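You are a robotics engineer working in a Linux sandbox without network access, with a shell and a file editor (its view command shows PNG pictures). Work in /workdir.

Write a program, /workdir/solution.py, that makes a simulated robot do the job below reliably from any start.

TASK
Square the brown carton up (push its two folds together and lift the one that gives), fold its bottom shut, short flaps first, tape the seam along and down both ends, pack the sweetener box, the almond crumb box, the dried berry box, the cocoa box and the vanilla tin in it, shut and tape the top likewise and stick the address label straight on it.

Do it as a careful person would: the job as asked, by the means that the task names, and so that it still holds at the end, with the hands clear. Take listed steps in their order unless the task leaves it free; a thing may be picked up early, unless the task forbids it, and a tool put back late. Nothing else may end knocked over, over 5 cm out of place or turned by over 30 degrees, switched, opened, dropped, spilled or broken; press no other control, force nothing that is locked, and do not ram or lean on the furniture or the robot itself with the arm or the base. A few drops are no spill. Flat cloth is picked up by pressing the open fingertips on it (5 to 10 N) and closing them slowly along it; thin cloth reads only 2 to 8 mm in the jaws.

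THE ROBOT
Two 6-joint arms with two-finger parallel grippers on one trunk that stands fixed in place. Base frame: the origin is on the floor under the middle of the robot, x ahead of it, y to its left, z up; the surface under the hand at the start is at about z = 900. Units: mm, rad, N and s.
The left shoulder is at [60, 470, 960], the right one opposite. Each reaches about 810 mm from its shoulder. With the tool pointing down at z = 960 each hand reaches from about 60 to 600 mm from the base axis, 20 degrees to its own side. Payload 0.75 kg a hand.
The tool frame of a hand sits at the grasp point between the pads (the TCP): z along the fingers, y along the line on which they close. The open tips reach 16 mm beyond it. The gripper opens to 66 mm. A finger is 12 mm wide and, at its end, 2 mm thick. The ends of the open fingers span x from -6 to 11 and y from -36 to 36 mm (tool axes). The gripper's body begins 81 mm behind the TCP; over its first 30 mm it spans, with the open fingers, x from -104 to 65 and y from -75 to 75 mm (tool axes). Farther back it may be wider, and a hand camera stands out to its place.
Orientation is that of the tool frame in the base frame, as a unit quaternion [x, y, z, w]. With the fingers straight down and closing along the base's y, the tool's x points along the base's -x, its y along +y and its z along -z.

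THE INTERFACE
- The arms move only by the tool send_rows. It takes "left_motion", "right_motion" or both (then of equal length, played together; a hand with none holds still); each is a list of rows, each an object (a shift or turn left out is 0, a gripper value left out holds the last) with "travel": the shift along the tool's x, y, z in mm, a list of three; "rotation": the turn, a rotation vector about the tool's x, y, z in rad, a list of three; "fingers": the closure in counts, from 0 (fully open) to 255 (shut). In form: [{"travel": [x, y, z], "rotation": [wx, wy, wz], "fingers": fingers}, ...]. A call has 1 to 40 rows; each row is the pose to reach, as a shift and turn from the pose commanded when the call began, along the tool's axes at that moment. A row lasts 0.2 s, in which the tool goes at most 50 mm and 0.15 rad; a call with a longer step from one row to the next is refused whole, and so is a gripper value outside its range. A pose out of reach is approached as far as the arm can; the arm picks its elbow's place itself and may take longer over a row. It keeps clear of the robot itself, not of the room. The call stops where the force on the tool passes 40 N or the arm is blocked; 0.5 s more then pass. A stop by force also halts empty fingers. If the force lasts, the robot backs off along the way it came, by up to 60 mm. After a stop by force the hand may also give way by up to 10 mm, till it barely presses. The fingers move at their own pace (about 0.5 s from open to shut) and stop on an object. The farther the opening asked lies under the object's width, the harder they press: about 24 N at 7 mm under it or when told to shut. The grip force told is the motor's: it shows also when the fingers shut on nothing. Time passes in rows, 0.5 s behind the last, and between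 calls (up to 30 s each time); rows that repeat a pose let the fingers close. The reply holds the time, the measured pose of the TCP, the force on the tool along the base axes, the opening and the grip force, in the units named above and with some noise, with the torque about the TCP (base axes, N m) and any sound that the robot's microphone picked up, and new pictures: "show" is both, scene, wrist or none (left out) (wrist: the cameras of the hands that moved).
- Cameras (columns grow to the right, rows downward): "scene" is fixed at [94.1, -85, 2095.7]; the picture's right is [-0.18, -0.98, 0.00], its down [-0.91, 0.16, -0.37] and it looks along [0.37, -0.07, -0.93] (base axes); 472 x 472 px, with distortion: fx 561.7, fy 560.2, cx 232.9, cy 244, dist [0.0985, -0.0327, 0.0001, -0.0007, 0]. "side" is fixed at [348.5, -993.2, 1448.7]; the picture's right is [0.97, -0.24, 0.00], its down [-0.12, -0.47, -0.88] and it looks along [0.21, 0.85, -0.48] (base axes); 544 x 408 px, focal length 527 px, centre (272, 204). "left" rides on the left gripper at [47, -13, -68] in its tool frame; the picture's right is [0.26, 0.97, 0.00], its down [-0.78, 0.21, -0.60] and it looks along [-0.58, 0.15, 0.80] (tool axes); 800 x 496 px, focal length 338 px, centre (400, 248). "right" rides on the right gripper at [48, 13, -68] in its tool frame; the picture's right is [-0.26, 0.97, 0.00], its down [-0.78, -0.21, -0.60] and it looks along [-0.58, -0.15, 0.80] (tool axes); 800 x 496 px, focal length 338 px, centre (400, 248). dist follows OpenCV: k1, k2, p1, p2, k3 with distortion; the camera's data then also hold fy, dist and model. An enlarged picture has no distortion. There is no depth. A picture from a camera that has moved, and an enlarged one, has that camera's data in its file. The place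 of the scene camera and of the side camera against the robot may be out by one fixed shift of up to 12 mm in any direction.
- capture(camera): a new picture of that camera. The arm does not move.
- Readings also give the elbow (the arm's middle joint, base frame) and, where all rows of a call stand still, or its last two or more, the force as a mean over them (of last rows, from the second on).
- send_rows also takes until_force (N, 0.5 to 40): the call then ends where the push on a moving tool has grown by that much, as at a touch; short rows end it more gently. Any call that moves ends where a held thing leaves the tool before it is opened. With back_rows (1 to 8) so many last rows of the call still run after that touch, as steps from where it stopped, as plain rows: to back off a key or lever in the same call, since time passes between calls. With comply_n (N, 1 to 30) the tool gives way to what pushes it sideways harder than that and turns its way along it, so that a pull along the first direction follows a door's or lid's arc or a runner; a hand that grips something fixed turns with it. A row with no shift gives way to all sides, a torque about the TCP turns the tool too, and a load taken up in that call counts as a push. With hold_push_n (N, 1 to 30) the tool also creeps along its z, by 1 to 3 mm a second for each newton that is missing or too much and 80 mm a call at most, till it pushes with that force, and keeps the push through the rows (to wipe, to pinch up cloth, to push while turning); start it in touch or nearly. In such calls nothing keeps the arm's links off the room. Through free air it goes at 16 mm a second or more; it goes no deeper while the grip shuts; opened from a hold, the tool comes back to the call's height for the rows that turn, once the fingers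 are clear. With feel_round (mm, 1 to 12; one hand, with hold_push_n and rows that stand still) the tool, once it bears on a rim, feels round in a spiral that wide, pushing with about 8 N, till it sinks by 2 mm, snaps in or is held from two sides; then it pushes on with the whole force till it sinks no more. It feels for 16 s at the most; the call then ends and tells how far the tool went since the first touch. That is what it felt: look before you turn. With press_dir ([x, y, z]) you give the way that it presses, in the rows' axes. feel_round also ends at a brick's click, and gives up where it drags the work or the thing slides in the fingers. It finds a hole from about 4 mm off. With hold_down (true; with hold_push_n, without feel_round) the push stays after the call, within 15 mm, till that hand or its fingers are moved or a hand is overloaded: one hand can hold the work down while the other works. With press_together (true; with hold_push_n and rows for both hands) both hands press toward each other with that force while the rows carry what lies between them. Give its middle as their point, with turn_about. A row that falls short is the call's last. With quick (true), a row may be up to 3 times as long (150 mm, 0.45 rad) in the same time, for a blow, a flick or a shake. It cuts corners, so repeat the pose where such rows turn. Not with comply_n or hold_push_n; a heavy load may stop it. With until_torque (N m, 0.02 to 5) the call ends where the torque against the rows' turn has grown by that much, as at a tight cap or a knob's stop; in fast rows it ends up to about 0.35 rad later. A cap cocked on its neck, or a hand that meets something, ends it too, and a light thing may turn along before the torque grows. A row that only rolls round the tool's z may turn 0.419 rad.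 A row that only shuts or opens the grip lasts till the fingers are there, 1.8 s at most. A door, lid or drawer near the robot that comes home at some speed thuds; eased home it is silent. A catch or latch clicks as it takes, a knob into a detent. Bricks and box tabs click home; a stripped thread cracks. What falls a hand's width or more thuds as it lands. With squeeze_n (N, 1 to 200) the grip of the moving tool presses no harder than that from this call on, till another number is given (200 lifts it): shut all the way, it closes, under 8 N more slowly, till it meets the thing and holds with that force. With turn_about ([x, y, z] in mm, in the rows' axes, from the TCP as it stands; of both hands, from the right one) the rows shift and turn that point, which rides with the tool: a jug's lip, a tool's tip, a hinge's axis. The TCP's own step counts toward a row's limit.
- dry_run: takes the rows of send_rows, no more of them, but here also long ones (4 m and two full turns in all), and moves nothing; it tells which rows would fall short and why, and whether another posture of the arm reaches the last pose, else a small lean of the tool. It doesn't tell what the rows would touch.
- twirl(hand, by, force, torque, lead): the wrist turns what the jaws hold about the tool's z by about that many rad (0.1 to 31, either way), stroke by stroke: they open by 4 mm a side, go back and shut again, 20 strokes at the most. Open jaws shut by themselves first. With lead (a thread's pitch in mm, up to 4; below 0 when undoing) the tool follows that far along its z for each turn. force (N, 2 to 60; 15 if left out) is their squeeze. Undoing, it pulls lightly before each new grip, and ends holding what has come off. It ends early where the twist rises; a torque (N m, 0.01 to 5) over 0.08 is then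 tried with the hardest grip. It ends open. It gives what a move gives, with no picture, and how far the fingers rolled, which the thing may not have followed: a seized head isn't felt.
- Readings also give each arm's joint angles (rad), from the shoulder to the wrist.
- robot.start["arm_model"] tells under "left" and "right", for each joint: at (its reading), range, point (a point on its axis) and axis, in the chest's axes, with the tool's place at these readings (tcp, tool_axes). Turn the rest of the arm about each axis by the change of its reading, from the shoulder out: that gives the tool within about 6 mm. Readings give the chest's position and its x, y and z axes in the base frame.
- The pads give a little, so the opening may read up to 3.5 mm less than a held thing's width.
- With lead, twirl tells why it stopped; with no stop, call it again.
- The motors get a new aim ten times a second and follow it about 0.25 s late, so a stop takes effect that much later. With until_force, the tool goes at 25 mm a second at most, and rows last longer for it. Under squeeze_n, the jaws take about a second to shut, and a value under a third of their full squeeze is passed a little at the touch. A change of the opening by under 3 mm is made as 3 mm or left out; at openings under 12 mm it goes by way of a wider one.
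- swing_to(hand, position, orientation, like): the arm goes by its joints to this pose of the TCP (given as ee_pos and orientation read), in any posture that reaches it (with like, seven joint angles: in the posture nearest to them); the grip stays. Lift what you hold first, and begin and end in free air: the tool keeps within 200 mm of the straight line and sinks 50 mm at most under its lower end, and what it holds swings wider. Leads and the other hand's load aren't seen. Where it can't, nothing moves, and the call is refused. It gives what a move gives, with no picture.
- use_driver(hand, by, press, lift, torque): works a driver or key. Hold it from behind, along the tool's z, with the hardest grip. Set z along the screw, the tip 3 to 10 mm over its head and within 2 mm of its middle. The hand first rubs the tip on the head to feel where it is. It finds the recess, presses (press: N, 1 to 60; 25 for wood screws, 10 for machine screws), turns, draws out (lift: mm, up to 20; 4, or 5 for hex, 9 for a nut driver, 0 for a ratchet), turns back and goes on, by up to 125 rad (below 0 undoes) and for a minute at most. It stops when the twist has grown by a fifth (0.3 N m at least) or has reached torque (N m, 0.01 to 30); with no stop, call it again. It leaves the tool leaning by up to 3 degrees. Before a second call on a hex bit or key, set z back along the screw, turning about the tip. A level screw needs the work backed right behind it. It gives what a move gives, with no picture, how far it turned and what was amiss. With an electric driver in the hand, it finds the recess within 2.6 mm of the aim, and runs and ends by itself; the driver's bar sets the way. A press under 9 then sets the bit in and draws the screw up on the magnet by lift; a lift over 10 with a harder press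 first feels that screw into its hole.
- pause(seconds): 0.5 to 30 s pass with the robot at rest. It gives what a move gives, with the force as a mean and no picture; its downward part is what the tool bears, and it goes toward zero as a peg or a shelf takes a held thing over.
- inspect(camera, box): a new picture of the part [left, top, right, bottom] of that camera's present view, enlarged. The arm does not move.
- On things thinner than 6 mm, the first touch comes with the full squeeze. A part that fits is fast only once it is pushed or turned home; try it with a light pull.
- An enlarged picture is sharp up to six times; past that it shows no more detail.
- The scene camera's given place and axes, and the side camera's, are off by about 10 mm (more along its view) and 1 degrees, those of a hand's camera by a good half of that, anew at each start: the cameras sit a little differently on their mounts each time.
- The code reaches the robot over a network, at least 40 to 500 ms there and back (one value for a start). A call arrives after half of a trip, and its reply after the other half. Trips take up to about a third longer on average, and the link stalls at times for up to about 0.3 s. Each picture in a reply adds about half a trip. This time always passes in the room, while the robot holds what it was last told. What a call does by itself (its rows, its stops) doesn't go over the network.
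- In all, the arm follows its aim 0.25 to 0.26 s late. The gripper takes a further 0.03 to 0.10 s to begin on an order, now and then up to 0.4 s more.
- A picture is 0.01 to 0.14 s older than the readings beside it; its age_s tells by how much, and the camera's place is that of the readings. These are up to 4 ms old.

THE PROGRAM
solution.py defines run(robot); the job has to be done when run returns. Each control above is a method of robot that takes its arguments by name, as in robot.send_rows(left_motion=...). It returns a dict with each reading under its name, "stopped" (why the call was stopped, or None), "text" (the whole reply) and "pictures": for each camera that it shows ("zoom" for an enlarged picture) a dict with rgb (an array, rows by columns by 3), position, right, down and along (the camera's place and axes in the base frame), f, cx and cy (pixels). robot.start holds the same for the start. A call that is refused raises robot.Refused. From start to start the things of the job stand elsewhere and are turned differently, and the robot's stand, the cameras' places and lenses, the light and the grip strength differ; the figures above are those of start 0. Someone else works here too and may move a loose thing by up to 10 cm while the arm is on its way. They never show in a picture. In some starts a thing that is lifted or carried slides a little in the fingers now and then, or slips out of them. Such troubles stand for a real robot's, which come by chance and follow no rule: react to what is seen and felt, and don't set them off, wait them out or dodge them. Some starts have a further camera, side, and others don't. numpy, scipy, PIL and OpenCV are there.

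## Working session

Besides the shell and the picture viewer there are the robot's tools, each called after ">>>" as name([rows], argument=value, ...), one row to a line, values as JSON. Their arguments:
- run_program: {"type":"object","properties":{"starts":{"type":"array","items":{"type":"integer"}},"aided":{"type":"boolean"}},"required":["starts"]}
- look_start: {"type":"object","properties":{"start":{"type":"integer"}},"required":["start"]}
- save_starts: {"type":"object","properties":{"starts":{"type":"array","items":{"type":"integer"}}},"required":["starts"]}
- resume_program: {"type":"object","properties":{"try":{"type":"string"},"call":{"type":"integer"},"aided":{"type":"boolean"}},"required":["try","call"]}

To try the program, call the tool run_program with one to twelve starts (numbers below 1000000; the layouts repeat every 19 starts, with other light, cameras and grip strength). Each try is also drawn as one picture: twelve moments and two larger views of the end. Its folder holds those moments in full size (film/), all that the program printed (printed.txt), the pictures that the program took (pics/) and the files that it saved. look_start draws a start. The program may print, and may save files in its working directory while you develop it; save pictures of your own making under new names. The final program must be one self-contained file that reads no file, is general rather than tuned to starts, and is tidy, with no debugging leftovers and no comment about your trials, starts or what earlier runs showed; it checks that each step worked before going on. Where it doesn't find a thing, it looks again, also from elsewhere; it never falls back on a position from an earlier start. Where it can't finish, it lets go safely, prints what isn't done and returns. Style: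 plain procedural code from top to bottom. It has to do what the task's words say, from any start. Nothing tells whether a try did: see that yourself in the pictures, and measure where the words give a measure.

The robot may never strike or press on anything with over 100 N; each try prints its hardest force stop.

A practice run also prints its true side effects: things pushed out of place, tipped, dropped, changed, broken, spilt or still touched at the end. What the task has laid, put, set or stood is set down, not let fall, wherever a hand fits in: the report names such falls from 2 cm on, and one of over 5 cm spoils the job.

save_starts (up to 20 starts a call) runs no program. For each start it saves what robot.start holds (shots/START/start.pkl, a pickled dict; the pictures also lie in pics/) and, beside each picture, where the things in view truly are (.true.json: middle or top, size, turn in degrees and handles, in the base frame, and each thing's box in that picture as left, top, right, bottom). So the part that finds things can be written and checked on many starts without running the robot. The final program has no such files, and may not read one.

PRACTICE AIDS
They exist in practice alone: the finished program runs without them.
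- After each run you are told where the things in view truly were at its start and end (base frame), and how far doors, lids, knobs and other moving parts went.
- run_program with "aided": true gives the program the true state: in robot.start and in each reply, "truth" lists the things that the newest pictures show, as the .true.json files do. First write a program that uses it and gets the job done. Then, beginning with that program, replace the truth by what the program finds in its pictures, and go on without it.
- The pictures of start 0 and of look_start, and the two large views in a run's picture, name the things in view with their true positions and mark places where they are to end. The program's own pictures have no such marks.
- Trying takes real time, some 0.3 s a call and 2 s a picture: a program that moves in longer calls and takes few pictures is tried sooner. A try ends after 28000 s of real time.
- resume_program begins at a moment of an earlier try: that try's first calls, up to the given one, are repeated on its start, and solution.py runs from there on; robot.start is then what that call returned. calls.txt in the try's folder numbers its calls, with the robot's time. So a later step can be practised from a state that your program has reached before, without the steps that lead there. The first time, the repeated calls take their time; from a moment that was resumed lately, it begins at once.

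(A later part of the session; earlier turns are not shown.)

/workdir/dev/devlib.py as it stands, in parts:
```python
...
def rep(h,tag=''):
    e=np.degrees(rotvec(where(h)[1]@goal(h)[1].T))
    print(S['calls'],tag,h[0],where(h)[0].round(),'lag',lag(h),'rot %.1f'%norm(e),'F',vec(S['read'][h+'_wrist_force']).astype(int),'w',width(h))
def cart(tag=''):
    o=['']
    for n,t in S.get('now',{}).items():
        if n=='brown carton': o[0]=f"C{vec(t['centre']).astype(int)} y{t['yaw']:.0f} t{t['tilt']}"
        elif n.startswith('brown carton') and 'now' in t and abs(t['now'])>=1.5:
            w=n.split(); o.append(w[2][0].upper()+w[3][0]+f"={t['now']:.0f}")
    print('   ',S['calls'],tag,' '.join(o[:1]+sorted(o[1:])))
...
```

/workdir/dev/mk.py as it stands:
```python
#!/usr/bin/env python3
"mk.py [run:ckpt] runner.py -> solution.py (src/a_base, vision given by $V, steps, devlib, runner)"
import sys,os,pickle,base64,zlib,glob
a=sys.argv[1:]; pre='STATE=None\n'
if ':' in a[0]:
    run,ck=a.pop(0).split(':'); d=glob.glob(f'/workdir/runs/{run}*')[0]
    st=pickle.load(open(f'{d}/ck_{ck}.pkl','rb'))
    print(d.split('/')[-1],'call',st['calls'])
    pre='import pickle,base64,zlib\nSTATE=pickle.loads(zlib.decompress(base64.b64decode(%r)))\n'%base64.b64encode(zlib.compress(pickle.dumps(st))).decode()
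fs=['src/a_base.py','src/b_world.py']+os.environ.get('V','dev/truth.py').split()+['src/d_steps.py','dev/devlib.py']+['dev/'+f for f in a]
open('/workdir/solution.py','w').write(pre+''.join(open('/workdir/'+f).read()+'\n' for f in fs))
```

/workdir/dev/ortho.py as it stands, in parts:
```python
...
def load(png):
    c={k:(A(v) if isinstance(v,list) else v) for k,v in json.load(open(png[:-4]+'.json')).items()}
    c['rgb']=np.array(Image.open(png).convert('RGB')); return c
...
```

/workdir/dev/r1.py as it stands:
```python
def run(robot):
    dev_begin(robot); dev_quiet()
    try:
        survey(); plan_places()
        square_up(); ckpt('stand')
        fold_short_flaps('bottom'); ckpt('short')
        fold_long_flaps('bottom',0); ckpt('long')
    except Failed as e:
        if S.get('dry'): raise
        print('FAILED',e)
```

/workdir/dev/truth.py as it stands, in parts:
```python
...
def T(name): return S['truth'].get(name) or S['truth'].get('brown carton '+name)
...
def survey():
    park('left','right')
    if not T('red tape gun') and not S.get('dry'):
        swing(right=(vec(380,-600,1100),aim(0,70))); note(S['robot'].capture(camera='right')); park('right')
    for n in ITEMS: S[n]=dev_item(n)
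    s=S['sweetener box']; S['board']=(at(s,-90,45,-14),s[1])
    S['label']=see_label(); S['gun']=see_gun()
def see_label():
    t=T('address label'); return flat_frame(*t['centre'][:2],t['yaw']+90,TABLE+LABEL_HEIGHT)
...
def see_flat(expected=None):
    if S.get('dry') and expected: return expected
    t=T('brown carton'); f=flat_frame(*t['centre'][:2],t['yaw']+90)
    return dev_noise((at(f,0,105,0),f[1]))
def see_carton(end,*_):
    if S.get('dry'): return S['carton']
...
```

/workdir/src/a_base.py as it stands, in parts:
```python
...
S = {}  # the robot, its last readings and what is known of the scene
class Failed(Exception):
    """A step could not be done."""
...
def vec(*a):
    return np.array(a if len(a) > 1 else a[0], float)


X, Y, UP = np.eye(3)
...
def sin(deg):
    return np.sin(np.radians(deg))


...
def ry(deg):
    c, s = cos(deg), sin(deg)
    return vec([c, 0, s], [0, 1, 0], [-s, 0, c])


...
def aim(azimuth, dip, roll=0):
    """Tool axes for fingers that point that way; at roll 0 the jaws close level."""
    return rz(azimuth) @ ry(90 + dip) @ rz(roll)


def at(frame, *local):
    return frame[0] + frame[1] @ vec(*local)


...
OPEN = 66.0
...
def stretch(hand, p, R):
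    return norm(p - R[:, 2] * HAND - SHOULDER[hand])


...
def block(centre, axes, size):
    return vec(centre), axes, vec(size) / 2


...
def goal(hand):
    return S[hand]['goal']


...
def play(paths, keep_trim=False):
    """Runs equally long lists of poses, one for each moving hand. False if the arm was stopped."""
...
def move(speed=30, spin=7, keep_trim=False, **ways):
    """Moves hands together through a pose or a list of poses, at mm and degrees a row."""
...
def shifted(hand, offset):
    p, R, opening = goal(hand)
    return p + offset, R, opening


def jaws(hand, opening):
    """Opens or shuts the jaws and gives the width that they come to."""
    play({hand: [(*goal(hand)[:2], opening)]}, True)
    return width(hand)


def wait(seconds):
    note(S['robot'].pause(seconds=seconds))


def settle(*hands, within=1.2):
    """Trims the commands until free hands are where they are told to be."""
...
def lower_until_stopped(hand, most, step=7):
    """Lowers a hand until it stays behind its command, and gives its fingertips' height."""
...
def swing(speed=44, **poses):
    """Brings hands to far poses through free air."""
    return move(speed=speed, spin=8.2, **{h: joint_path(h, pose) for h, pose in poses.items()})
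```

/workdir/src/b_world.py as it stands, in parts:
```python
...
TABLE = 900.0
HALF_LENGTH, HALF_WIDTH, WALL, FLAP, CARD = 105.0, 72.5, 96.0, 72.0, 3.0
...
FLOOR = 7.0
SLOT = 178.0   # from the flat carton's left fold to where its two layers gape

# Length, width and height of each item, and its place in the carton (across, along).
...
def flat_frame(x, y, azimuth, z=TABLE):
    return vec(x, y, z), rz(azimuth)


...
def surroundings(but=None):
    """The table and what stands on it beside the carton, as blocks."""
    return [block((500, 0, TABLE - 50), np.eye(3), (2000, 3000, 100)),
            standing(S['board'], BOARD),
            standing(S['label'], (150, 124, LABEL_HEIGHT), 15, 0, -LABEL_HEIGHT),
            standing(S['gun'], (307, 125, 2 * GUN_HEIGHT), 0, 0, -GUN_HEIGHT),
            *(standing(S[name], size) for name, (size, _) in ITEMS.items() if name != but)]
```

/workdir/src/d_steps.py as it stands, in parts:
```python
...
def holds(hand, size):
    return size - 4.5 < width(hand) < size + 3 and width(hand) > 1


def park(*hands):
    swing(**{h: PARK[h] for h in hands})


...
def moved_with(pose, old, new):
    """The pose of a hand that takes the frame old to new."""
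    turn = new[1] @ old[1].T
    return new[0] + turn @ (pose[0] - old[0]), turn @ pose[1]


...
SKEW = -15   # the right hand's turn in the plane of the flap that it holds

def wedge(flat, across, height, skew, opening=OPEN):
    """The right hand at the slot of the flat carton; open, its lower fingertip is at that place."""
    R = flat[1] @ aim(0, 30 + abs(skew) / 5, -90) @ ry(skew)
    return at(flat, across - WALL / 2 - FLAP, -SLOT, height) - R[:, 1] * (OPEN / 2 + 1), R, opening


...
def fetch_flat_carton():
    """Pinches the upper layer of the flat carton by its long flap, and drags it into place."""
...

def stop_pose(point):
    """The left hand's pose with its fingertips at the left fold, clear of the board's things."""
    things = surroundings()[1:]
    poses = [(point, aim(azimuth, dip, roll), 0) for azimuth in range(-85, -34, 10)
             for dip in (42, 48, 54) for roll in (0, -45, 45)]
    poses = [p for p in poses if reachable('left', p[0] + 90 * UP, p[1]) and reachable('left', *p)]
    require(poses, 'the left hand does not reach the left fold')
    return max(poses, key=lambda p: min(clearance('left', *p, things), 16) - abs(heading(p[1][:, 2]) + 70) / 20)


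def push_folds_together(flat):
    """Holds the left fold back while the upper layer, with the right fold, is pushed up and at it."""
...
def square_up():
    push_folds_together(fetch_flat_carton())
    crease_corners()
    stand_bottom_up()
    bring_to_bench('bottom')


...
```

>>> run_program(starts=[0,7,6,1], aided=true)

```text
start 0: the program ran to its end; ended at 189 s after 94 calls; force stops 0; side effects: none; picture: runs/053_start0/film.png
truly, at the start (base frame, mm): brown carton middle [514.0, -238.0, 902.0], turned -83.0 degrees; sweetener box middle [610.0, 70.0, 932.0], turned -90.0 degrees; brown carton inside top [473.0, -243.0, 976.0], turned -83.0 degrees; almond crumb box middle [610.0, -10.0, 932.0], turned -90.0 degrees; dried berry box middle [435.0, 125.0, 931.0], turned -90.0 degrees; cocoa box middle [435.0, 215.0, 931.0], turned -90.0 degrees; vanilla tin middle [450.0, 30.0, 934.0], turned -90.0 degrees; address label middle [571.0, 200.0, 989.0], turned -90.0 degrees; brown carton left bottom flap middle [430.0, -216.0, 908.0], turned to 0.0 degrees (shut 90.0, open 0.0); brown carton front bottom flap middle [430.0, -248.0, 902.0], turned to 0.0 degrees (shut 90.0, open 0.0); brown carton left wall middle [511.0, -206.0, 908.0], turned to 2.0 degrees (shut 90.0, open 0.0); brown carton back bottom flap middle [447.0, -392.0, 911.0], turned to 0.0 degrees (shut 90.0, open 0.0); brown carton left top flap middle [591.0, -197.0, 908.0], turned to 0.0 degrees (shut 90.0, open 0.0); brown carton right bottom flap middle [455.0, -424.0, 904.0], turned to -0.0 degrees (shut 90.0, open 0.0); brown carton front top flap middle [599.0, -228.0, 902.0], turned to 0.0 degrees (shut 90.0, open 0.0); brown carton back wall middle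 [531.0, -382.0, 911.0], turned to 178.0 degrees (shut 90.0, open 0.0)
truly, at the end (base frame, mm): sweetener box middle [610.0, 70.0, 932.0], turned -90.0 degrees; brown carton inside top [550.0, -239.0, 976.0], turned -87.0 degrees; almond crumb box middle [610.0, -10.0, 932.0], turned -90.0 degrees; dried berry box middle [435.0, 125.0, 931.0], turned -90.0 degrees; cocoa box middle [435.0, 215.0, 931.0], turned -90.0 degrees; vanilla tin middle [450.0, 30.0, 934.0], turned -90.0 degrees; address label middle [571.0, 200.0, 989.0], turned -90.0 degrees; red tape gun middle [518.0, -576.0, 929.0], turned -4.0 degrees; brown carton right bottom flap middle [520.0, -418.0, 904.0], turned to -0.0 degrees (shut 90.0, open 0.0); brown carton back bottom flap middle [514.0, -385.0, 911.0], turned to 0.2 degrees (shut 90.0, open 0.0)
truly, parts that move: brown carton left bottom flap turns from 90 (shut) to 0 (open) degrees: 0 at the start, 0 to 0 on the way, 0 at the end; brown carton front bottom flap turns from 90 (shut) to 0 (open) degrees: 0 at the start, 0 to 0.2 on the way, 0.2 at the end; brown carton left wall turns from 90 (shut) to 0 (open) degrees: 2 at the start, 2 to 2.4 on the way, 2 at the end; brown carton back bottom flap turns from 90 (shut) to 0 (open) degrees: 0 at the start, 0 to 0.6 on the way, 0.2 at the end; brown carton left top flap turns from 90 (shut) to 0 (open) degrees: 0 at the start, 0 to 0 on the way, 0 at the end; brown carton right bottom flap turns from 90 (shut) to 0 (open) degrees: -0 at the start, -0.1 to -0 on the way, -0 at the end; brown carton front top flap turns from 90 (shut) to 0 (open) degrees: 0 at the start, -0.1 to 0 on the way, -0.1 at the end; brown carton back wall turns from 90 (shut) to 0 (open) degrees: 178 at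 the start, 177.6 to 178 on the way, 178 at the end
FAILED no finger went between the layers of the flat carton

start 7: the program ran to its end; ended at 167 s after 97 calls; force stops 0; side effects: none; picture: runs/053_start7/film.png
truly, at the start (base frame, mm): brown carton middle [412.0, -304.0, 902.0], turned -60.0 degrees; sweetener box middle [560.0, 20.0, 932.0], turned -90.0 degrees; brown carton inside top [375.0, -325.0, 976.0], turned -60.0 degrees; almond crumb box middle [560.0, -60.0, 932.0], turned -90.0 degrees; dried berry box middle [385.0, 75.0, 931.0], turned -90.0 degrees; cocoa box middle [385.0, 165.0, 931.0], turned -90.0 degrees; vanilla tin middle [400.0, -20.0, 934.0], turned -90.0 degrees; address label middle [521.0, 150.0, 989.0], turned -90.0 degrees; brown carton left bottom flap middle [325.0, -316.0, 908.0], turned to 0.0 degrees (shut 90.0, open 0.0); brown carton left wall middle [395.0, -276.0, 908.0], turned to 2.0 degrees (shut 90.0, open 0.0); brown carton front bottom flap middle [338.0, -346.0, 902.0], turned to 0.0 degrees (shut 90.0, open 0.0); brown carton left top flap middle [466.0, -235.0, 908.0], turned to 0.0 degrees (shut 90.0, open 0.0); beater middle [656.0, 659.0, 1045.0], turned 1.0 degrees; brown carton front top flap middle [486.0, -262.0, 902.0], turned to 0.0 degrees (shut 90.0, open 0.0); brown carton back bottom flap middle [409.0, -472.0, 911.0], turned to 0.0 degrees (shut 90.0, open 0.0); brown carton back wall middle [483.0, -430.0, 911.0], turned to 178.0 degrees (shut 90.0, open 0.0)
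truly, at the end (base frame, mm): sweetener box middle [560.0, 20.0, 932.0], turned -90.0 degrees; almond crumb box middle [560.0, -60.0, 932.0], turned -90.0 degrees; dried berry box middle [385.0, 75.0, 931.0], turned -90.0 degrees; cocoa box middle [385.0, 165.0, 931.0], turned -90.0 degrees; vanilla tin middle [400.0, -20.0, 934.0], turned -90.0 degrees; address label middle [521.0, 150.0, 989.0], turned -90.0 degrees
truly, parts that move: brown carton left bottom flap turns from 90 (shut) to 0 (open) degrees: 0 at the start, 0 to 0.2 on the way, 0.2 at the end; brown carton left wall turns from 90 (shut) to 0 (open) degrees: 2 at the start, 2 to 6.3 on the way, 2 at the end; brown carton front bottom flap turns from 90 (shut) to 0 (open) degrees: 0 at the start, -0.1 to 0.4 on the way, 0.2 at the end; brown carton left top flap turns from 90 (shut) to 0 (open) degrees: 0 at the start, 0 to 0 on the way, 0 at the end; brown carton front top flap turns from 90 (shut) to 0 (open) degrees: 0 at the start, 0 to 1.4 on the way, 1.3 at the end; brown carton back bottom flap turns from 90 (shut) to 0 (open) degrees: 0 at the start, 0 to 1 on the way, 0.8 at the end; brown carton back wall turns from 90 (shut) to 0 (open) degrees: 178 at the start, 173.7 to 178 on the way, 178 at the end; brown carton right bottom flap turns from 90 (shut) to 0 (open) degrees: -0 at the start, -0.5 to -0 on the way, -0.5 at the end
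FAILED the right hand met nothing below it

start 6: the program ran to its end; ended at 48 s after 24 calls; force stops 0; side effects: none; picture: runs/053_start6/film.png
truly, at the start (base frame, mm): brown carton middle [412.0, -75.0, 902.0], turned -95.0 degrees; sweetener box middle [560.0, 220.0, 932.0], turned -90.0 degrees; brown carton inside top [370.0, -71.0, 976.0], turned -95.0 degrees; almond crumb box middle [560.0, 140.0, 932.0], turned -90.0 degrees; dried berry box middle [385.0, 275.0, 931.0], turned -90.0 degrees; cocoa box middle [385.0, 365.0, 931.0], turned -90.0 degrees; vanilla tin middle [400.0, 180.0, 934.0], turned -90.0 degrees; address label middle [521.0, 350.0, 989.0], turned -90.0 degrees; pastry board middle [470.0, 265.0, 907.0], turned -90.0 degrees; red tape gun middle [467.0, -423.0, 929.0], turned 0.0 degrees; brown carton left bottom flap middle [334.0, -35.0, 908.0], turned to 0.0 degrees (shut 90.0, open 0.0); label feeder middle [547.0, 350.0, 951.0], turned -90.0 degrees; brown carton right bottom flap middle [316.0, -245.0, 904.0], turned to -0.0 degrees (shut 90.0, open 0.0); brown carton right wall middle [397.0, -252.0, 904.0], turned to 2.0 degrees (shut 90.0, open 0.0); brown carton back bottom flap middle [315.0, -212.0, 911.0], turned to 0.0 degrees (shut 90.0, open 0.0); brown carton left wall middle [415.0, -43.0, 908.0], turned to 2.0 degrees (shut 90.0, open 0.0)
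truly, at the end (base frame, mm): brown carton middle [23.0, -900.0, 11.0], turned -133.0 degrees; sweetener box middle [560.0, 220.0, 932.0], turned -90.0 degrees; almond crumb box middle [560.0, 140.0, 932.0], turned -90.0 degrees; dried berry box middle [385.0, 275.0, 931.0], turned -90.0 degrees; cocoa box middle [385.0, 365.0, 931.0], turned -90.0 degrees; vanilla tin middle [400.0, 180.0, 934.0], turned -90.0 degrees; address label middle [521.0, 350.0, 989.0], turned -90.0 degrees; red tape gun middle [467.0, -423.0, 929.0], turned 0.0 degrees
truly, parts that move: brown carton left bottom flap turns from 90 (shut) to 0 (open) degrees: 0 at the start, -0.2 to 0 on the way, -0.2 at the end; brown carton right bottom flap turns from 90 (shut) to 0 (open) degrees: -0 at the start, -1.1 to -0 on the way, -0.4 at the end; brown carton right wall turns from 90 (shut) to 0 (open) degrees: 2 at the start, 2 to 6.4 on the way, 6.4 at the end; brown carton back bottom flap turns from 90 (shut) to 0 (open) degrees: 0 at the start, 0 to 1.6 on the way, 1.1 at the end; brown carton left wall turns from 90 (shut) to 0 (open) degrees: 2 at the start, 2 to 6.4 on the way, 6.4 at the end; brown carton front bottom flap turns from 90 (shut) to 0 (open) degrees: 0 at the start, 0 to 0.6 on the way, 0.6 at the end; brown carton back wall turns from 90 (shut) to 0 (open) degrees: 178 at the start, 173.6 to 178 on the way, 173.6 at the end; brown carton front top flap turns from 90 (shut) to 0 (open) degrees: 0 at the start, 0 to 0.3 on the way, 0.3 at the end
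FAILED the right hand met nothing below it

start 1: the program ran to its end; ended at 177 s after 91 calls; force stops 0; side effects: none; picture: runs/053_start1/film.png
truly, at the start (base frame, mm): brown carton middle [464.0, -244.0, 902.0], turned -109.0 degrees; sweetener box middle [560.0, 20.0, 932.0], turned -90.0 degrees; brown carton inside top [424.0, -230.0, 976.0], turned -109.0 degrees; almond crumb box middle [560.0, -60.0, 932.0], turned -90.0 degrees; dried berry box middle [385.0, 75.0, 931.0], turned -90.0 degrees; cocoa box middle [385.0, 165.0, 931.0], turned -90.0 degrees; vanilla tin middle [400.0, -20.0, 934.0], turned -90.0 degrees; address label middle [521.0, 150.0, 989.0], turned -90.0 degrees; brown carton left bottom flap middle [398.0, -187.0, 908.0], turned to 0.0 degrees (shut 90.0, open 0.0); brown carton front bottom flap middle [383.0, -216.0, 902.0], turned to 0.0 degrees (shut 90.0, open 0.0); brown carton left wall middle [474.0, -213.0, 908.0], turned to 2.0 degrees (shut 90.0, open 0.0); brown carton back bottom flap middle [336.0, -353.0, 911.0], turned to 0.0 degrees (shut 90.0, open 0.0); brown carton right bottom flap middle [329.0, -385.0, 904.0], turned to -0.0 degrees (shut 90.0, open 0.0); brown carton back wall middle [416.0, -381.0, 911.0], turned to 178.0 degrees (shut 90.0, open 0.0); beater middle [656.0, 659.0, 1045.0], turned 1.0 degrees; back left ring key middle [644.0, 459.0, 903.0], slid to -0.0 (shut 0.0, open 2.0)
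truly, at the end (base frame, mm): brown carton middle [525.0, -244.0, 902.0], turned -97.0 degrees; sweetener box middle [560.0, 20.0, 932.0], turned -90.0 degrees; brown carton inside top [483.0, -239.0, 976.0], turned -97.0 degrees; almond crumb box middle [560.0, -60.0, 932.0], turned -90.0 degrees; dried berry box middle [385.0, 75.0, 931.0], turned -90.0 degrees; cocoa box middle [385.0, 165.0, 931.0], turned -90.0 degrees; vanilla tin middle [400.0, -20.0, 934.0], turned -90.0 degrees; address label middle [521.0, 150.0, 989.0], turned -90.0 degrees; brown carton right bottom flap middle [422.0, -410.0, 904.0], turned to -0.1 degrees (shut 90.0, open 0.0); red tape gun middle [464.0, -630.0, 929.0], turned 4.0 degrees; brown carton back bottom flap middle [422.0, -377.0, 910.0], turned to 0.6 degrees (shut 90.0, open 0.0); brown carton back wall middle [507.0, -388.0, 911.0], turned to 178.0 degrees (shut 90.0, open 0.0)
truly, parts that move: brown carton left bottom flap turns from 90 (shut) to 0 (open) degrees: 0 at the start, 0 to 0 on the way, 0 at the end; brown carton front bottom flap turns from 90 (shut) to 0 (open) degrees: 0 at the start, 0 to 0 on the way, 0 at the end; brown carton left wall turns from 90 (shut) to 0 (open) degrees: 2 at the start, 2 to 2 on the way, 2 at the end; brown carton back bottom flap turns from 90 (shut) to 0 (open) degrees: 0 at the start, 0 to 0.7 on the way, 0.6 at the end; brown carton right bottom flap turns from 90 (shut) to 0 (open) degrees: -0 at the start, -0.2 to -0 on the way, -0.1 at the end; brown carton back wall turns from 90 (shut) to 0 (open) degrees: 178 at the start, 178 to 178 on the way, 178 at the end; back left ring key slides from 0 (shut) to 2 (open) mm: -0 at the start, -0 to -0 on the way, -0 at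 the end; brown carton back top flap turns from 90 (shut) to 0 (open) degrees: 0 at the start, 0 to 0 on the way, 0 at the end
FAILED no finger went between the layers of the flat carton
```

```bash
cd /workdir; for s in 0 7 6 1; do echo == $s; cut -c1-120 runs/053_start$s/log.txt | head -22; done
```

```text
== 0
8 touch 6.6 skew 0 r [ 434. -322.  938.] lag [ 1.5 -1.3  5.1] rot 1.1 F [0 0 8] w 65.5
13 in r [ 436. -321.  938.] lag [ 0.9 -1.2  1.7] rot 0.3 F [-6 -2  3] w 65.8
    13  C[ 534 -235  902] y-83 t0 Bw=178 Lw=2 Rw=2
14 pinch r [ 437. -321.  936.] lag [ 1.5 -1.3 -0.5] rot 0.6 F [-3  0  0] w 0.0
    14  C[ 534 -235  902] y-83 t0 Bw=178 Lw=2 Rw=2
25 touch 8.1 skew 0 r [ 452. -316.  938.] lag [0.7 1.6 5.1] rot 1.2 F [0 0 6] w 65.5
28 in r [ 454. -317.  938.] lag [0.  0.2 0.8] rot 0.4 F [-7 -1  2] w 66.0
    28  C[ 536 -235  902] y-83 t0 Bw=178 Lw=2 Rw=2
29 pinch r [ 456. -318.  939.] lag [ 1.6 -0.5  1.9] rot 0.4 F [-4  0  1] w 0.0
    29  C[ 536 -235  902] y-83 t0 Bw=178 Lw=2 Rw=2
39 touch 5.2 skew 0 r [ 456. -315.  938.] lag [1.2 1.8 5.2] rot 0.9 F [ 0 -1  8] w 65.3
44 in r [ 458. -315.  938.] lag [0.6 1.8 3.5] rot 0.6 F [-6  0  3] w 65.8
    44  C[ 552 -232  902] y-83 t0 Bw=178 Lw=2 Rw=2
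45 pinch r [ 459. -317.  936.] lag [2.1 0.3 1.6] rot 0.6 F [-1 -1 -1] w 0.0
    45  C[ 552 -232  902] y-83 t0 Bw=178 Lw=2 Rw=2
56 touch 9.4 skew 0 r [ 469. -313.  937.] lag [0.3 0.1 4.9] rot 0.8 F [-1 -1  9] w 64.8
61 in r [ 472. -313.  941.] lag [ 0.1 -0.2  2.5] rot 0.3 F [-6 -2  0] w 65.6
    61  C[ 553 -233  902] y-83 t0 Bw=178 Lw=2 Rw=2
62 pinch r [ 474. -313.  942.] lag [ 2.3 -0.1  3.3] rot 0.6 F [-2 -1  0] w 0.0
    62  C[ 553 -233  902] y-83 t0 Bw=178 Lw=2 Rw=2
71 touch 6.6 skew 0 r [ 474. -319.  938.] lag [ 2.2 -0.7  5.1] rot 0.8 F [-1  0  7] w 64.9
73 in r [ 474. -316.  937.] lag [-0.4  1.2  0.9] rot 0.4 F [-7 -1  3] w 65.5
== 7
9 touch 8.7 skew 25 r [ 375. -412.  938.] lag [ 2.9 -1.7  7.2] rot 1.1 F [0 0 6] w 65.2
14 in r [ 372. -411.  934.] lag [-2.9 -1.6 -2.7] rot 0.8 F [-6 -4  0] w 66.0
    14  C[ 430 -290  902] y-63 t0 Bw=178 Lw=2
15 pinch r [ 373. -408.  935.] lag [-1.5  1.7 -1.8] rot 0.5 F [-5  0  0] w 0.0
    15  C[ 434 -284  902] y-64 t0 Bw=178 Lw=2
26 touch 10.3 skew 20 r [ 388. -390.  939.] lag [2.3 2.3 7.3] rot 1.5 F [-1  0  8] w 65.2
31 in r [ 390. -390.  939.] lag [2.  0.8 0.5] rot 0.5 F [-4 -3  2] w 66.0
    31  C[ 445 -281  902] y-65 t0 Bw=178 Lw=2
32 pinch r [ 392. -390.  941.] lag [3.2 0.6 2.1] rot 0.7 F [-1 -1  1] w 0.0
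    32  C[ 445 -281  902] y-65 t0 Bw=178 Lw=2
40 touch 5.8 skew 20 r [ 397. -384.  937.] lag [1.8 0.5 5.8] rot 1.4 F [-3  0 10] w 64.8
45 in r [ 398. -382.  936.] lag [-0.   0.7  2.5] rot 0.8 F [-10  -3  10] w 64.4
    45  C[ 450 -279  902] y-66 t0 Bw=178 Lw=2
46 pinch r [ 396. -382.  929.] lag [-1.5  0.4 -5.2] rot 1.0 F [0 1 0] w 0.0
    46  C[ 465 -270  907] y-67 t2 Bw=174 Lw=6
  HEARD 50 thud, thud
59 touch -1.7 skew 0 r [ 261. -524.  926.] lag [2.  1.1 7.8] rot 1.0 F [ 2  3 19] w 62.8
64 in r [ 258. -528.  927.] lag [ 0.7 -0.5 -0.6] rot 0.2 F [5 4 0] w 65.6
    64  C[ 293 -718  929] y141 t20 Bw=178 Lw=2
65 pinch r [ 257. -529.  927.] lag [-0.6 -1.2 -1. ] rot 0.2 F [ 6  1 -3] w 0.0
    65  C[ 293 -718  929] y141 t20 Bw=178 Lw=2
78 touch -4.8 skew 0 r [ 298. -599.  926.] lag [1.8 1.5 7.7] rot 0.7 F [ 1  1 15] w 64.0
== 6
7 touch 2.7 skew 0 r [ 317. -137.  934.] lag [2.  1.5 8.2] rot 1.1 F [-1  0 11] w 64.3
12 in r [ 318. -139.  933.] lag [ 0.4 -0.3  1. ] rot 0.4 F [-4 -6  4] w 65.3
    12  C[416 -77 902] y-96 t0 Bb=2 Bw=178 Lw=2 Rw=2
13 pinch r [ 321. -141.  928.] lag [ 3.3 -2.5 -4.2] rot 1.0 F [-1 -3  0] w 0.0
    13  C[433 -83 910] y-96 t4 Bw=174 Lw=6 Rw=6
  HEARD 17 thud, thud
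FAILED the right hand met nothing below it
== 1
8 touch 13.7 skew 0 r [ 355. -281.  945.] lag [1.2 1.2 5.2] rot 1.0 F [-1 -1  8] w 65.3
13 in r [ 356. -283.  943.] lag [-0.4  0.   0.2] rot 0.2 F [-4 -4  0] w 65.9
    13  C[ 479 -249  902] y-108 t0 Bw=178 Lw=2
14 pinch r [ 358. -281.  944.] lag [1.9 1.4 1.3] rot 0.5 F [ 0 -1  1] w 0.0
    14  C[ 480 -250  902] y-108 t0 Bw=178 Lw=2
21 touch 14.9 skew 0 r [ 372. -289.  944.] lag [ 1.8 -0.2  4.9] rot 0.9 F [-3  1 11] w 64.6
26 in r [ 372. -288.  945.] lag [-1.1  1.9  0.7] rot 0.4 F [-5 -4  1] w 65.6
    26  C[ 489 -251  902] y-108 t0 Bw=178 Lw=2
27 pinch r [ 373. -287.  944.] lag [-0.1  2.6 -0. ] rot 0.6 F [-2 -1  0] w 0.0
    27  C[ 489 -251  902] y-108 t0 Bw=178 Lw=2
37 touch 11.9 skew 0 r [ 381. -287.  944.] lag [2.  0.6 4.9] rot 0.8 F [0 0 9] w 65.0
42 in r [ 381. -288.  941.] lag [-0.6  0.8  0. ] rot 0.2 F [-4 -4  1] w 65.9
    42  C[ 503 -256  902] y-108 t0 Bw=178 Lw=2
43 pinch r [ 382. -288.  941.] lag [ 0.4  1.  -0.3] rot 0.3 F [-2 -2  0] w 0.0
    43  C[ 505 -257  902] y-108 t0 Bw=178 Lw=2
53 touch 16.8 skew 0 r [ 393. -295.  945.] lag [ 1.1 -0.6  5.3] rot 0.7 F [0 0 7] w 65.6
58 in r [ 393. -294.  945.] lag [-2.1  1.4 -1. ] rot 0.4 F [-5 -4  2] w 65.9
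    58  C[ 509 -257  902] y-108 t0 Bw=178 Lw=2
59 pinch r [ 395. -293.  945.] lag [-0.5  2.  -1. ] rot 0.5 F [-2 -1  0] w 0.0
    59  C[ 509 -257  902] y-108 t0 Bw=178 Lw=2
66 touch 13.2 skew 0 r [ 395. -300.  944.] lag [ 0.5 -0.4  4.7] rot 0.8 F [-4  0 12] w 65.0
71 in r [ 397. -301.  944.] lag [-0.5 -0.3  1.4] rot 0.4 F [-6 -4  1] w 65.9
```

View /workdir/runs/053_start6/film.png

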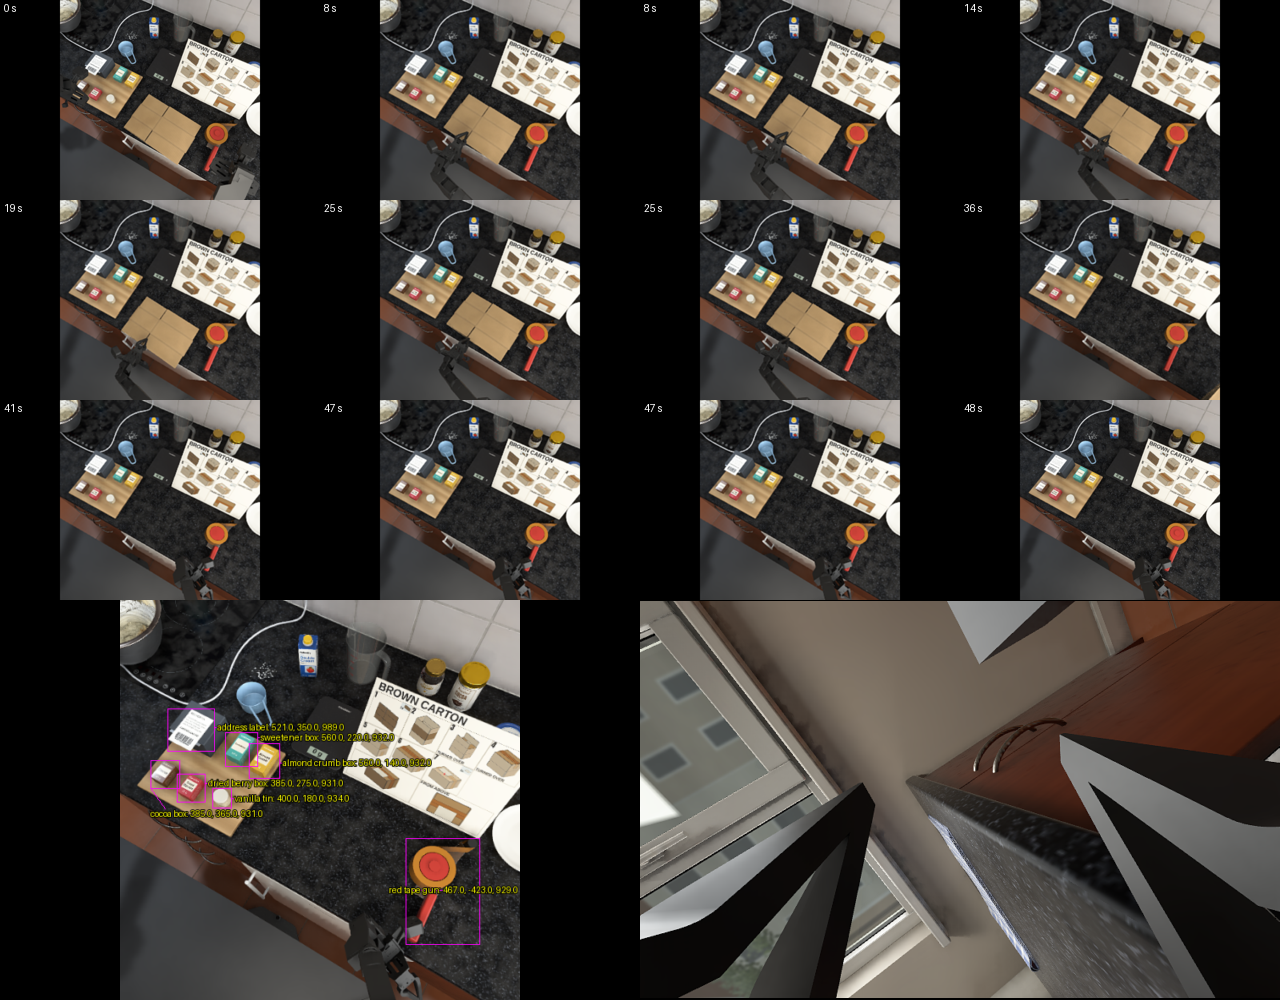

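```bash
cd /workdir; cat > dev/orth2.py <<'E'
import sys,pickle,numpy as np,cv2
from PIL import Image
def proj(c,P):
    d=P-np.array(c['position']); z=d@np.array(c['along']); x=d@np.array(c['right'])/z; y=d@np.array(c['down'])/z
    if 'dist' in c:
        k=c['dist']; r2=x*x+y*y; g=1+k[0]*r2+k[1]*r2*r2+k[4]*r2**3; x,y=x*g,y*g
    return c['cx']+c['f']*x,c['cy']+c.get('fy',c['f'])*y
out=[]
for s in sys.argv[1:]:
    c=pickle.load(open(f'/workdir/shots/{s}/start.pkl','rb'))['pictures']['scene']
    xs=np.arange(760,120,-2.); ys=np.arange(500,-760,-2.); Xg,Yg=np.meshgrid(xs,ys,indexing='ij')
    u,v=proj(c,np.dstack([Xg,Yg,Xg*0+900])); im=cv2.remap(c['rgb'],u.astype('f4'),v.astype('f4'),cv2.INTER_LINEAR)
    im=(255*(im/255.)**.7).astype('u1')
    for x in(230,280,330): r=int((760-x)/2); im[r,::8]=(0,255,0); cv2.putText(im,str(x),(0,r),0,.35,(0,255,0))
    cv2.putText(im,s,(600,15),0,.5,(255,255,0)); out.append(im)
while len(out)%2: out.append(out[0]*0)
Image.fromarray(np.vstack([np.hstack(out[i:i+2]) for i in range(0,len(out),2)])).save('/workdir/pics/m.png')
E
python3 dev/orth2.py 0 6 8 2 12 14
```

```text
(no output)
```

View /workdir/pics/m.png

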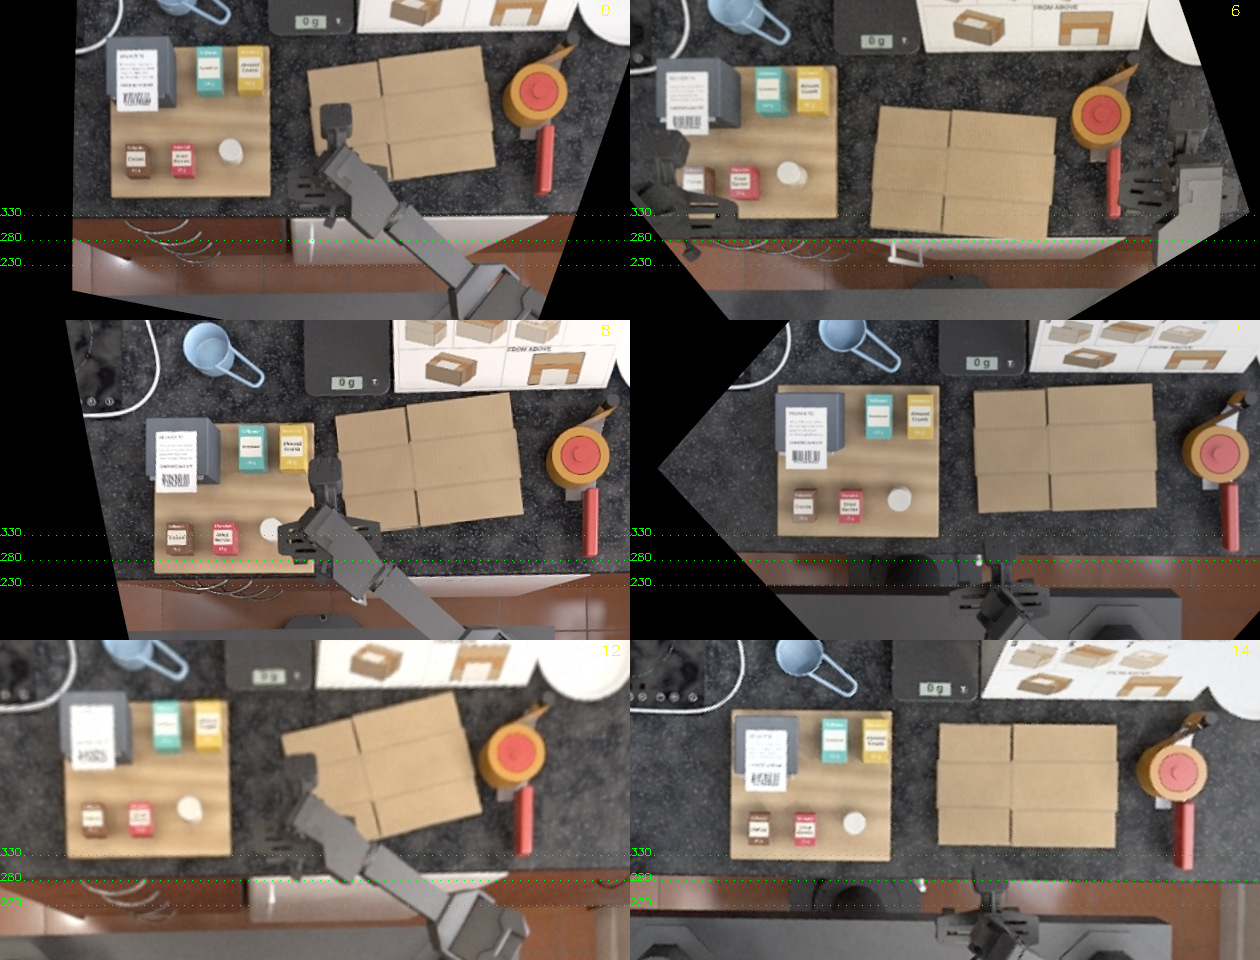

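```bash
cd /workdir; python3 - <<'E'
s=open('src/d_steps.py').read()
a=s.index('def wedge('); b=s.index('def stop_pose')
s=s[:a]+'''def pull_to_edge():
    """Pulls the flat carton by its far edge until its near flaps overhang the table."""
    near_edge = S['edge'] - 48
    for _ in range(5):
        flat = see_flat()
        if at(flat, -FLAT_REACH, -PAIR, 0)[0] < near_edge + 10:
            return flat
        across, middle = flat[1][:, 0], at(flat, 0, -SLOT, 0)
        behind = middle + X * (FLAT_REACH + 40 * abs(across[1]) + 17) / across[0]
        R = aim(0, 72)
        swing(right=(behind + 110 * UP, R, OPEN))
        move(speed=20, right=(behind + 18 * UP, R))
        settle('right')
        behind[2] = lower_until_stopped('right', 35) + 3
        rep('right', 'behind')  #D
        end = vec(min(near_edge + 2 * FLAT_REACH + 7, behind[0] - 30), *behind[1:])
        move(speed=8, right=[(behind, R), (end, R)])
        rep('right', 'pulled'); cart()  #D
        move(speed=20, right=[(end + 8 * X + 10 * UP, R), (end + 8 * X + 130 * UP, R)])
        park('right')
    raise Failed('the flat carton could not be pulled to the edge of the table')


def at_flap(flat, along, depth, height, dip, skew):
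    """The open right hand with its lower fingertip that far in under the flat carton's near edge."""
    R = flat[1] @ aim(0, dip, -90) @ ry(skew)
    return at(flat, depth - FLAT_REACH, -along, height) - R[:, 1] * OPEN / 2, R, OPEN


def shut_slowly(hand, shift=np.zeros(3)):
    p, R, opening = goal(hand)
    play({hand: [(p + shift * t, R, opening * (1 - t)) for t in np.linspace(0, 1, 8)[1:]]}, True)


def let_go_of_flap(flat):
    jaws('right', OPEN)
    move(speed=10, right=shifted('right', -55 * flat[1][:, 0]))
    move(speed=25, right=shifted('right', 130 * UP))
    park('right')


def raise_near_flaps():
    """Pinches the two right flaps where they overhang, which bends them up, and drags the carton into place."""
    flat = pull_to_edge()
    skew = next((k for k in (0, 10, 20) if stretch('right', *at_flap(flat, PAIR, -25, -22, 38, k)[:2]) > 190), 27)
    swing(right=at_flap(flat, PAIR, -15, 110, 38, skew))
    move(speed=20, right=[at_flap(flat, PAIR, -20, 20, 38, skew), at_flap(flat, PAIR, -16, -22, 38, skew)])
    settle('right')
    move(speed=8, keep_trim=True, right=at_flap(flat, PAIR, 22, -22, 38, skew))
    rep('right', 'under %d' % skew); cart()  #D
    shut_slowly('right', 35 * UP)
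    rep('right', 'pair'); cart()  #D
    if holds('right', 2 * CARD):
        move(speed=10, spin=2.5, right=moved_with(goal('right'), flat, S['squaring']))
        wait(3)
        cart('dragged')  #D
        let_go_of_flap(S['squaring'])
        cart('left')  #D
        return True
    let_go_of_flap(flat)
    return False


def pinch_upper_layer():
    """Takes the upper layer of the flat carton by its long flap alone."""
    for _ in range(4):
        if not raise_near_flaps():
            continue
        flat = see_flat(S['squaring'])
        swing(right=at_flap(flat, SLOT, -15, 110, 32, SKEW))
        move(speed=20, right=at_flap(flat, SLOT, -15, 13, 32, SKEW))
        settle('right')
        move(speed=6, keep_trim=True, right=at_flap(flat, SLOT, 25, 13, 32, SKEW))
        rep('right', 'in'); cart()  #D
        shut_slowly('right', -5 * UP)
        rep('right', 'pinch'); cart()  #D
        if holds('right', CARD):
            return flat
        let_go_of_flap(flat)
    raise Failed('the upper layer of the flat carton could not be pinched')


'''+s[b:]
s=s.replace("push_folds_together(fetch_flat_carton())","push_folds_together(pinch_upper_layer())")
open('src/d_steps.py','w').write(s)
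s=open('src/b_world.py').read()
s=s.replace("SLOT = 178.0   # from the flat carton's left fold to where its two layers gape\n","""FLAT_REACH = WALL / 2 + FLAP            # from the flat carton's middle line to its flaps' edges
SLOT, PAIR = 178.0, 258.0               # from its left fold to its two long flaps, and to its two right ones
""")
s=s.replace("block((500, 0, TABLE - 50), np.eye(3), (2000, 3000, 100))","block((S['edge'] + 500, 0, TABLE - 50), np.eye(3), (1000, 3000, 100))")
open('src/b_world.py','w').write(s)
s=open('dev/truth.py').read()
s=s.replace("S['label']=see_label();","S['edge']=330 if s[0][0]>590 else 280; S['label']=see_label();")
s=s.replace("""    if S.get('dry') and expected: return expected
    t=T('brown carton'); f=flat_frame(*t['centre'][:2],t['yaw']+90)
""","""    if S.get('dry') and expected: return expected
    t=T('brown carton'); f=flat_frame(*t['centre'][:2],t['yaw']+90)
    if S.get('dry') and S['calls']>3: m=at(f,0,-73,0); return flat_frame(S['edge']+72,m[1]+178+135*sin(t['yaw']+90),0)
""")
open('dev/truth.py','w').write(s)
E
cd dev; ./mk.py r1.py && python3 dry.py
```

```text
0 90 calls 290s ok pull_to_edge/rtable=2 push_folds_tog/ltable=2 crease_short_f/rlean=12
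1 83 calls 266s ok pull_to_edge/rtable=2 push_folds_tog/ltable=1 push_folds_tog/lboard=9
2 83 calls 266s ok pull_to_edge/rtable=2 push_folds_tog/ltable=1 push_folds_tog/lboard=9
3 90 calls 290s ok pull_to_edge/rtable=2 push_folds_tog/ltable=2 crease_short_f/rlean=12
4 90 calls 289s ok pull_to_edge/rtable=2 push_folds_tog/ltable=2 crease_short_f/rlean=12
5 83 calls 266s ok pull_to_edge/rtable=2 push_folds_tog/ltable=1 push_folds_tog/lboard=9
6 84 calls 266s ok pull_to_edge/rtable=2 push_folds_tog/arms=8 push_folds_tog/ltable=1
7 83 calls 267s ok pull_to_edge/rtable=2 push_folds_tog/ltable=1 push_folds_tog/lboard=9
8 83 calls 267s ok pull_to_edge/rtable=2 pull_to_edge/rsheet=-4 push_folds_tog/arms=9 push_folds_tog/ltable=1 push_folds_tog/lboard=6 push_folds_tog/ltin=6
9 83 calls 266s ok pull_to_edge/rtable=2 push_folds_tog/ltable=1 push_folds_tog/lboard=9
10 84 calls 269s ok pull_to_edge/rtable=2 push_folds_tog/ltable=2
11 84 calls 268s ok pull_to_edge/rtable=2 push_folds_tog/ltable=2
12 84 calls 270s ok pull_to_edge/rtable=2 push_folds_tog/ltable=2
14 84 calls 270s ok pull_to_edge/rtable=2 push_folds_tog/ltable=2
15 83 calls 266s ok pull_to_edge/rtable=2 push_folds_tog/ltable=1 push_folds_tog/lboard=9
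```

```bash
cd /workdir; sed -i 's/abs(across\[1\]) + 17)/abs(across[1]) + 13)/' src/d_steps.py; cd dev; ./mk.py r1.py && python3 dry.py 0 7
```

```text
0 90 calls 290s ok pull_to_edge/rtable=2 push_folds_tog/ltable=2 crease_short_f/rlean=12
7 83 calls 266s ok pull_to_edge/rtable=2 push_folds_tog/ltable=1 push_folds_tog/lboard=9
```

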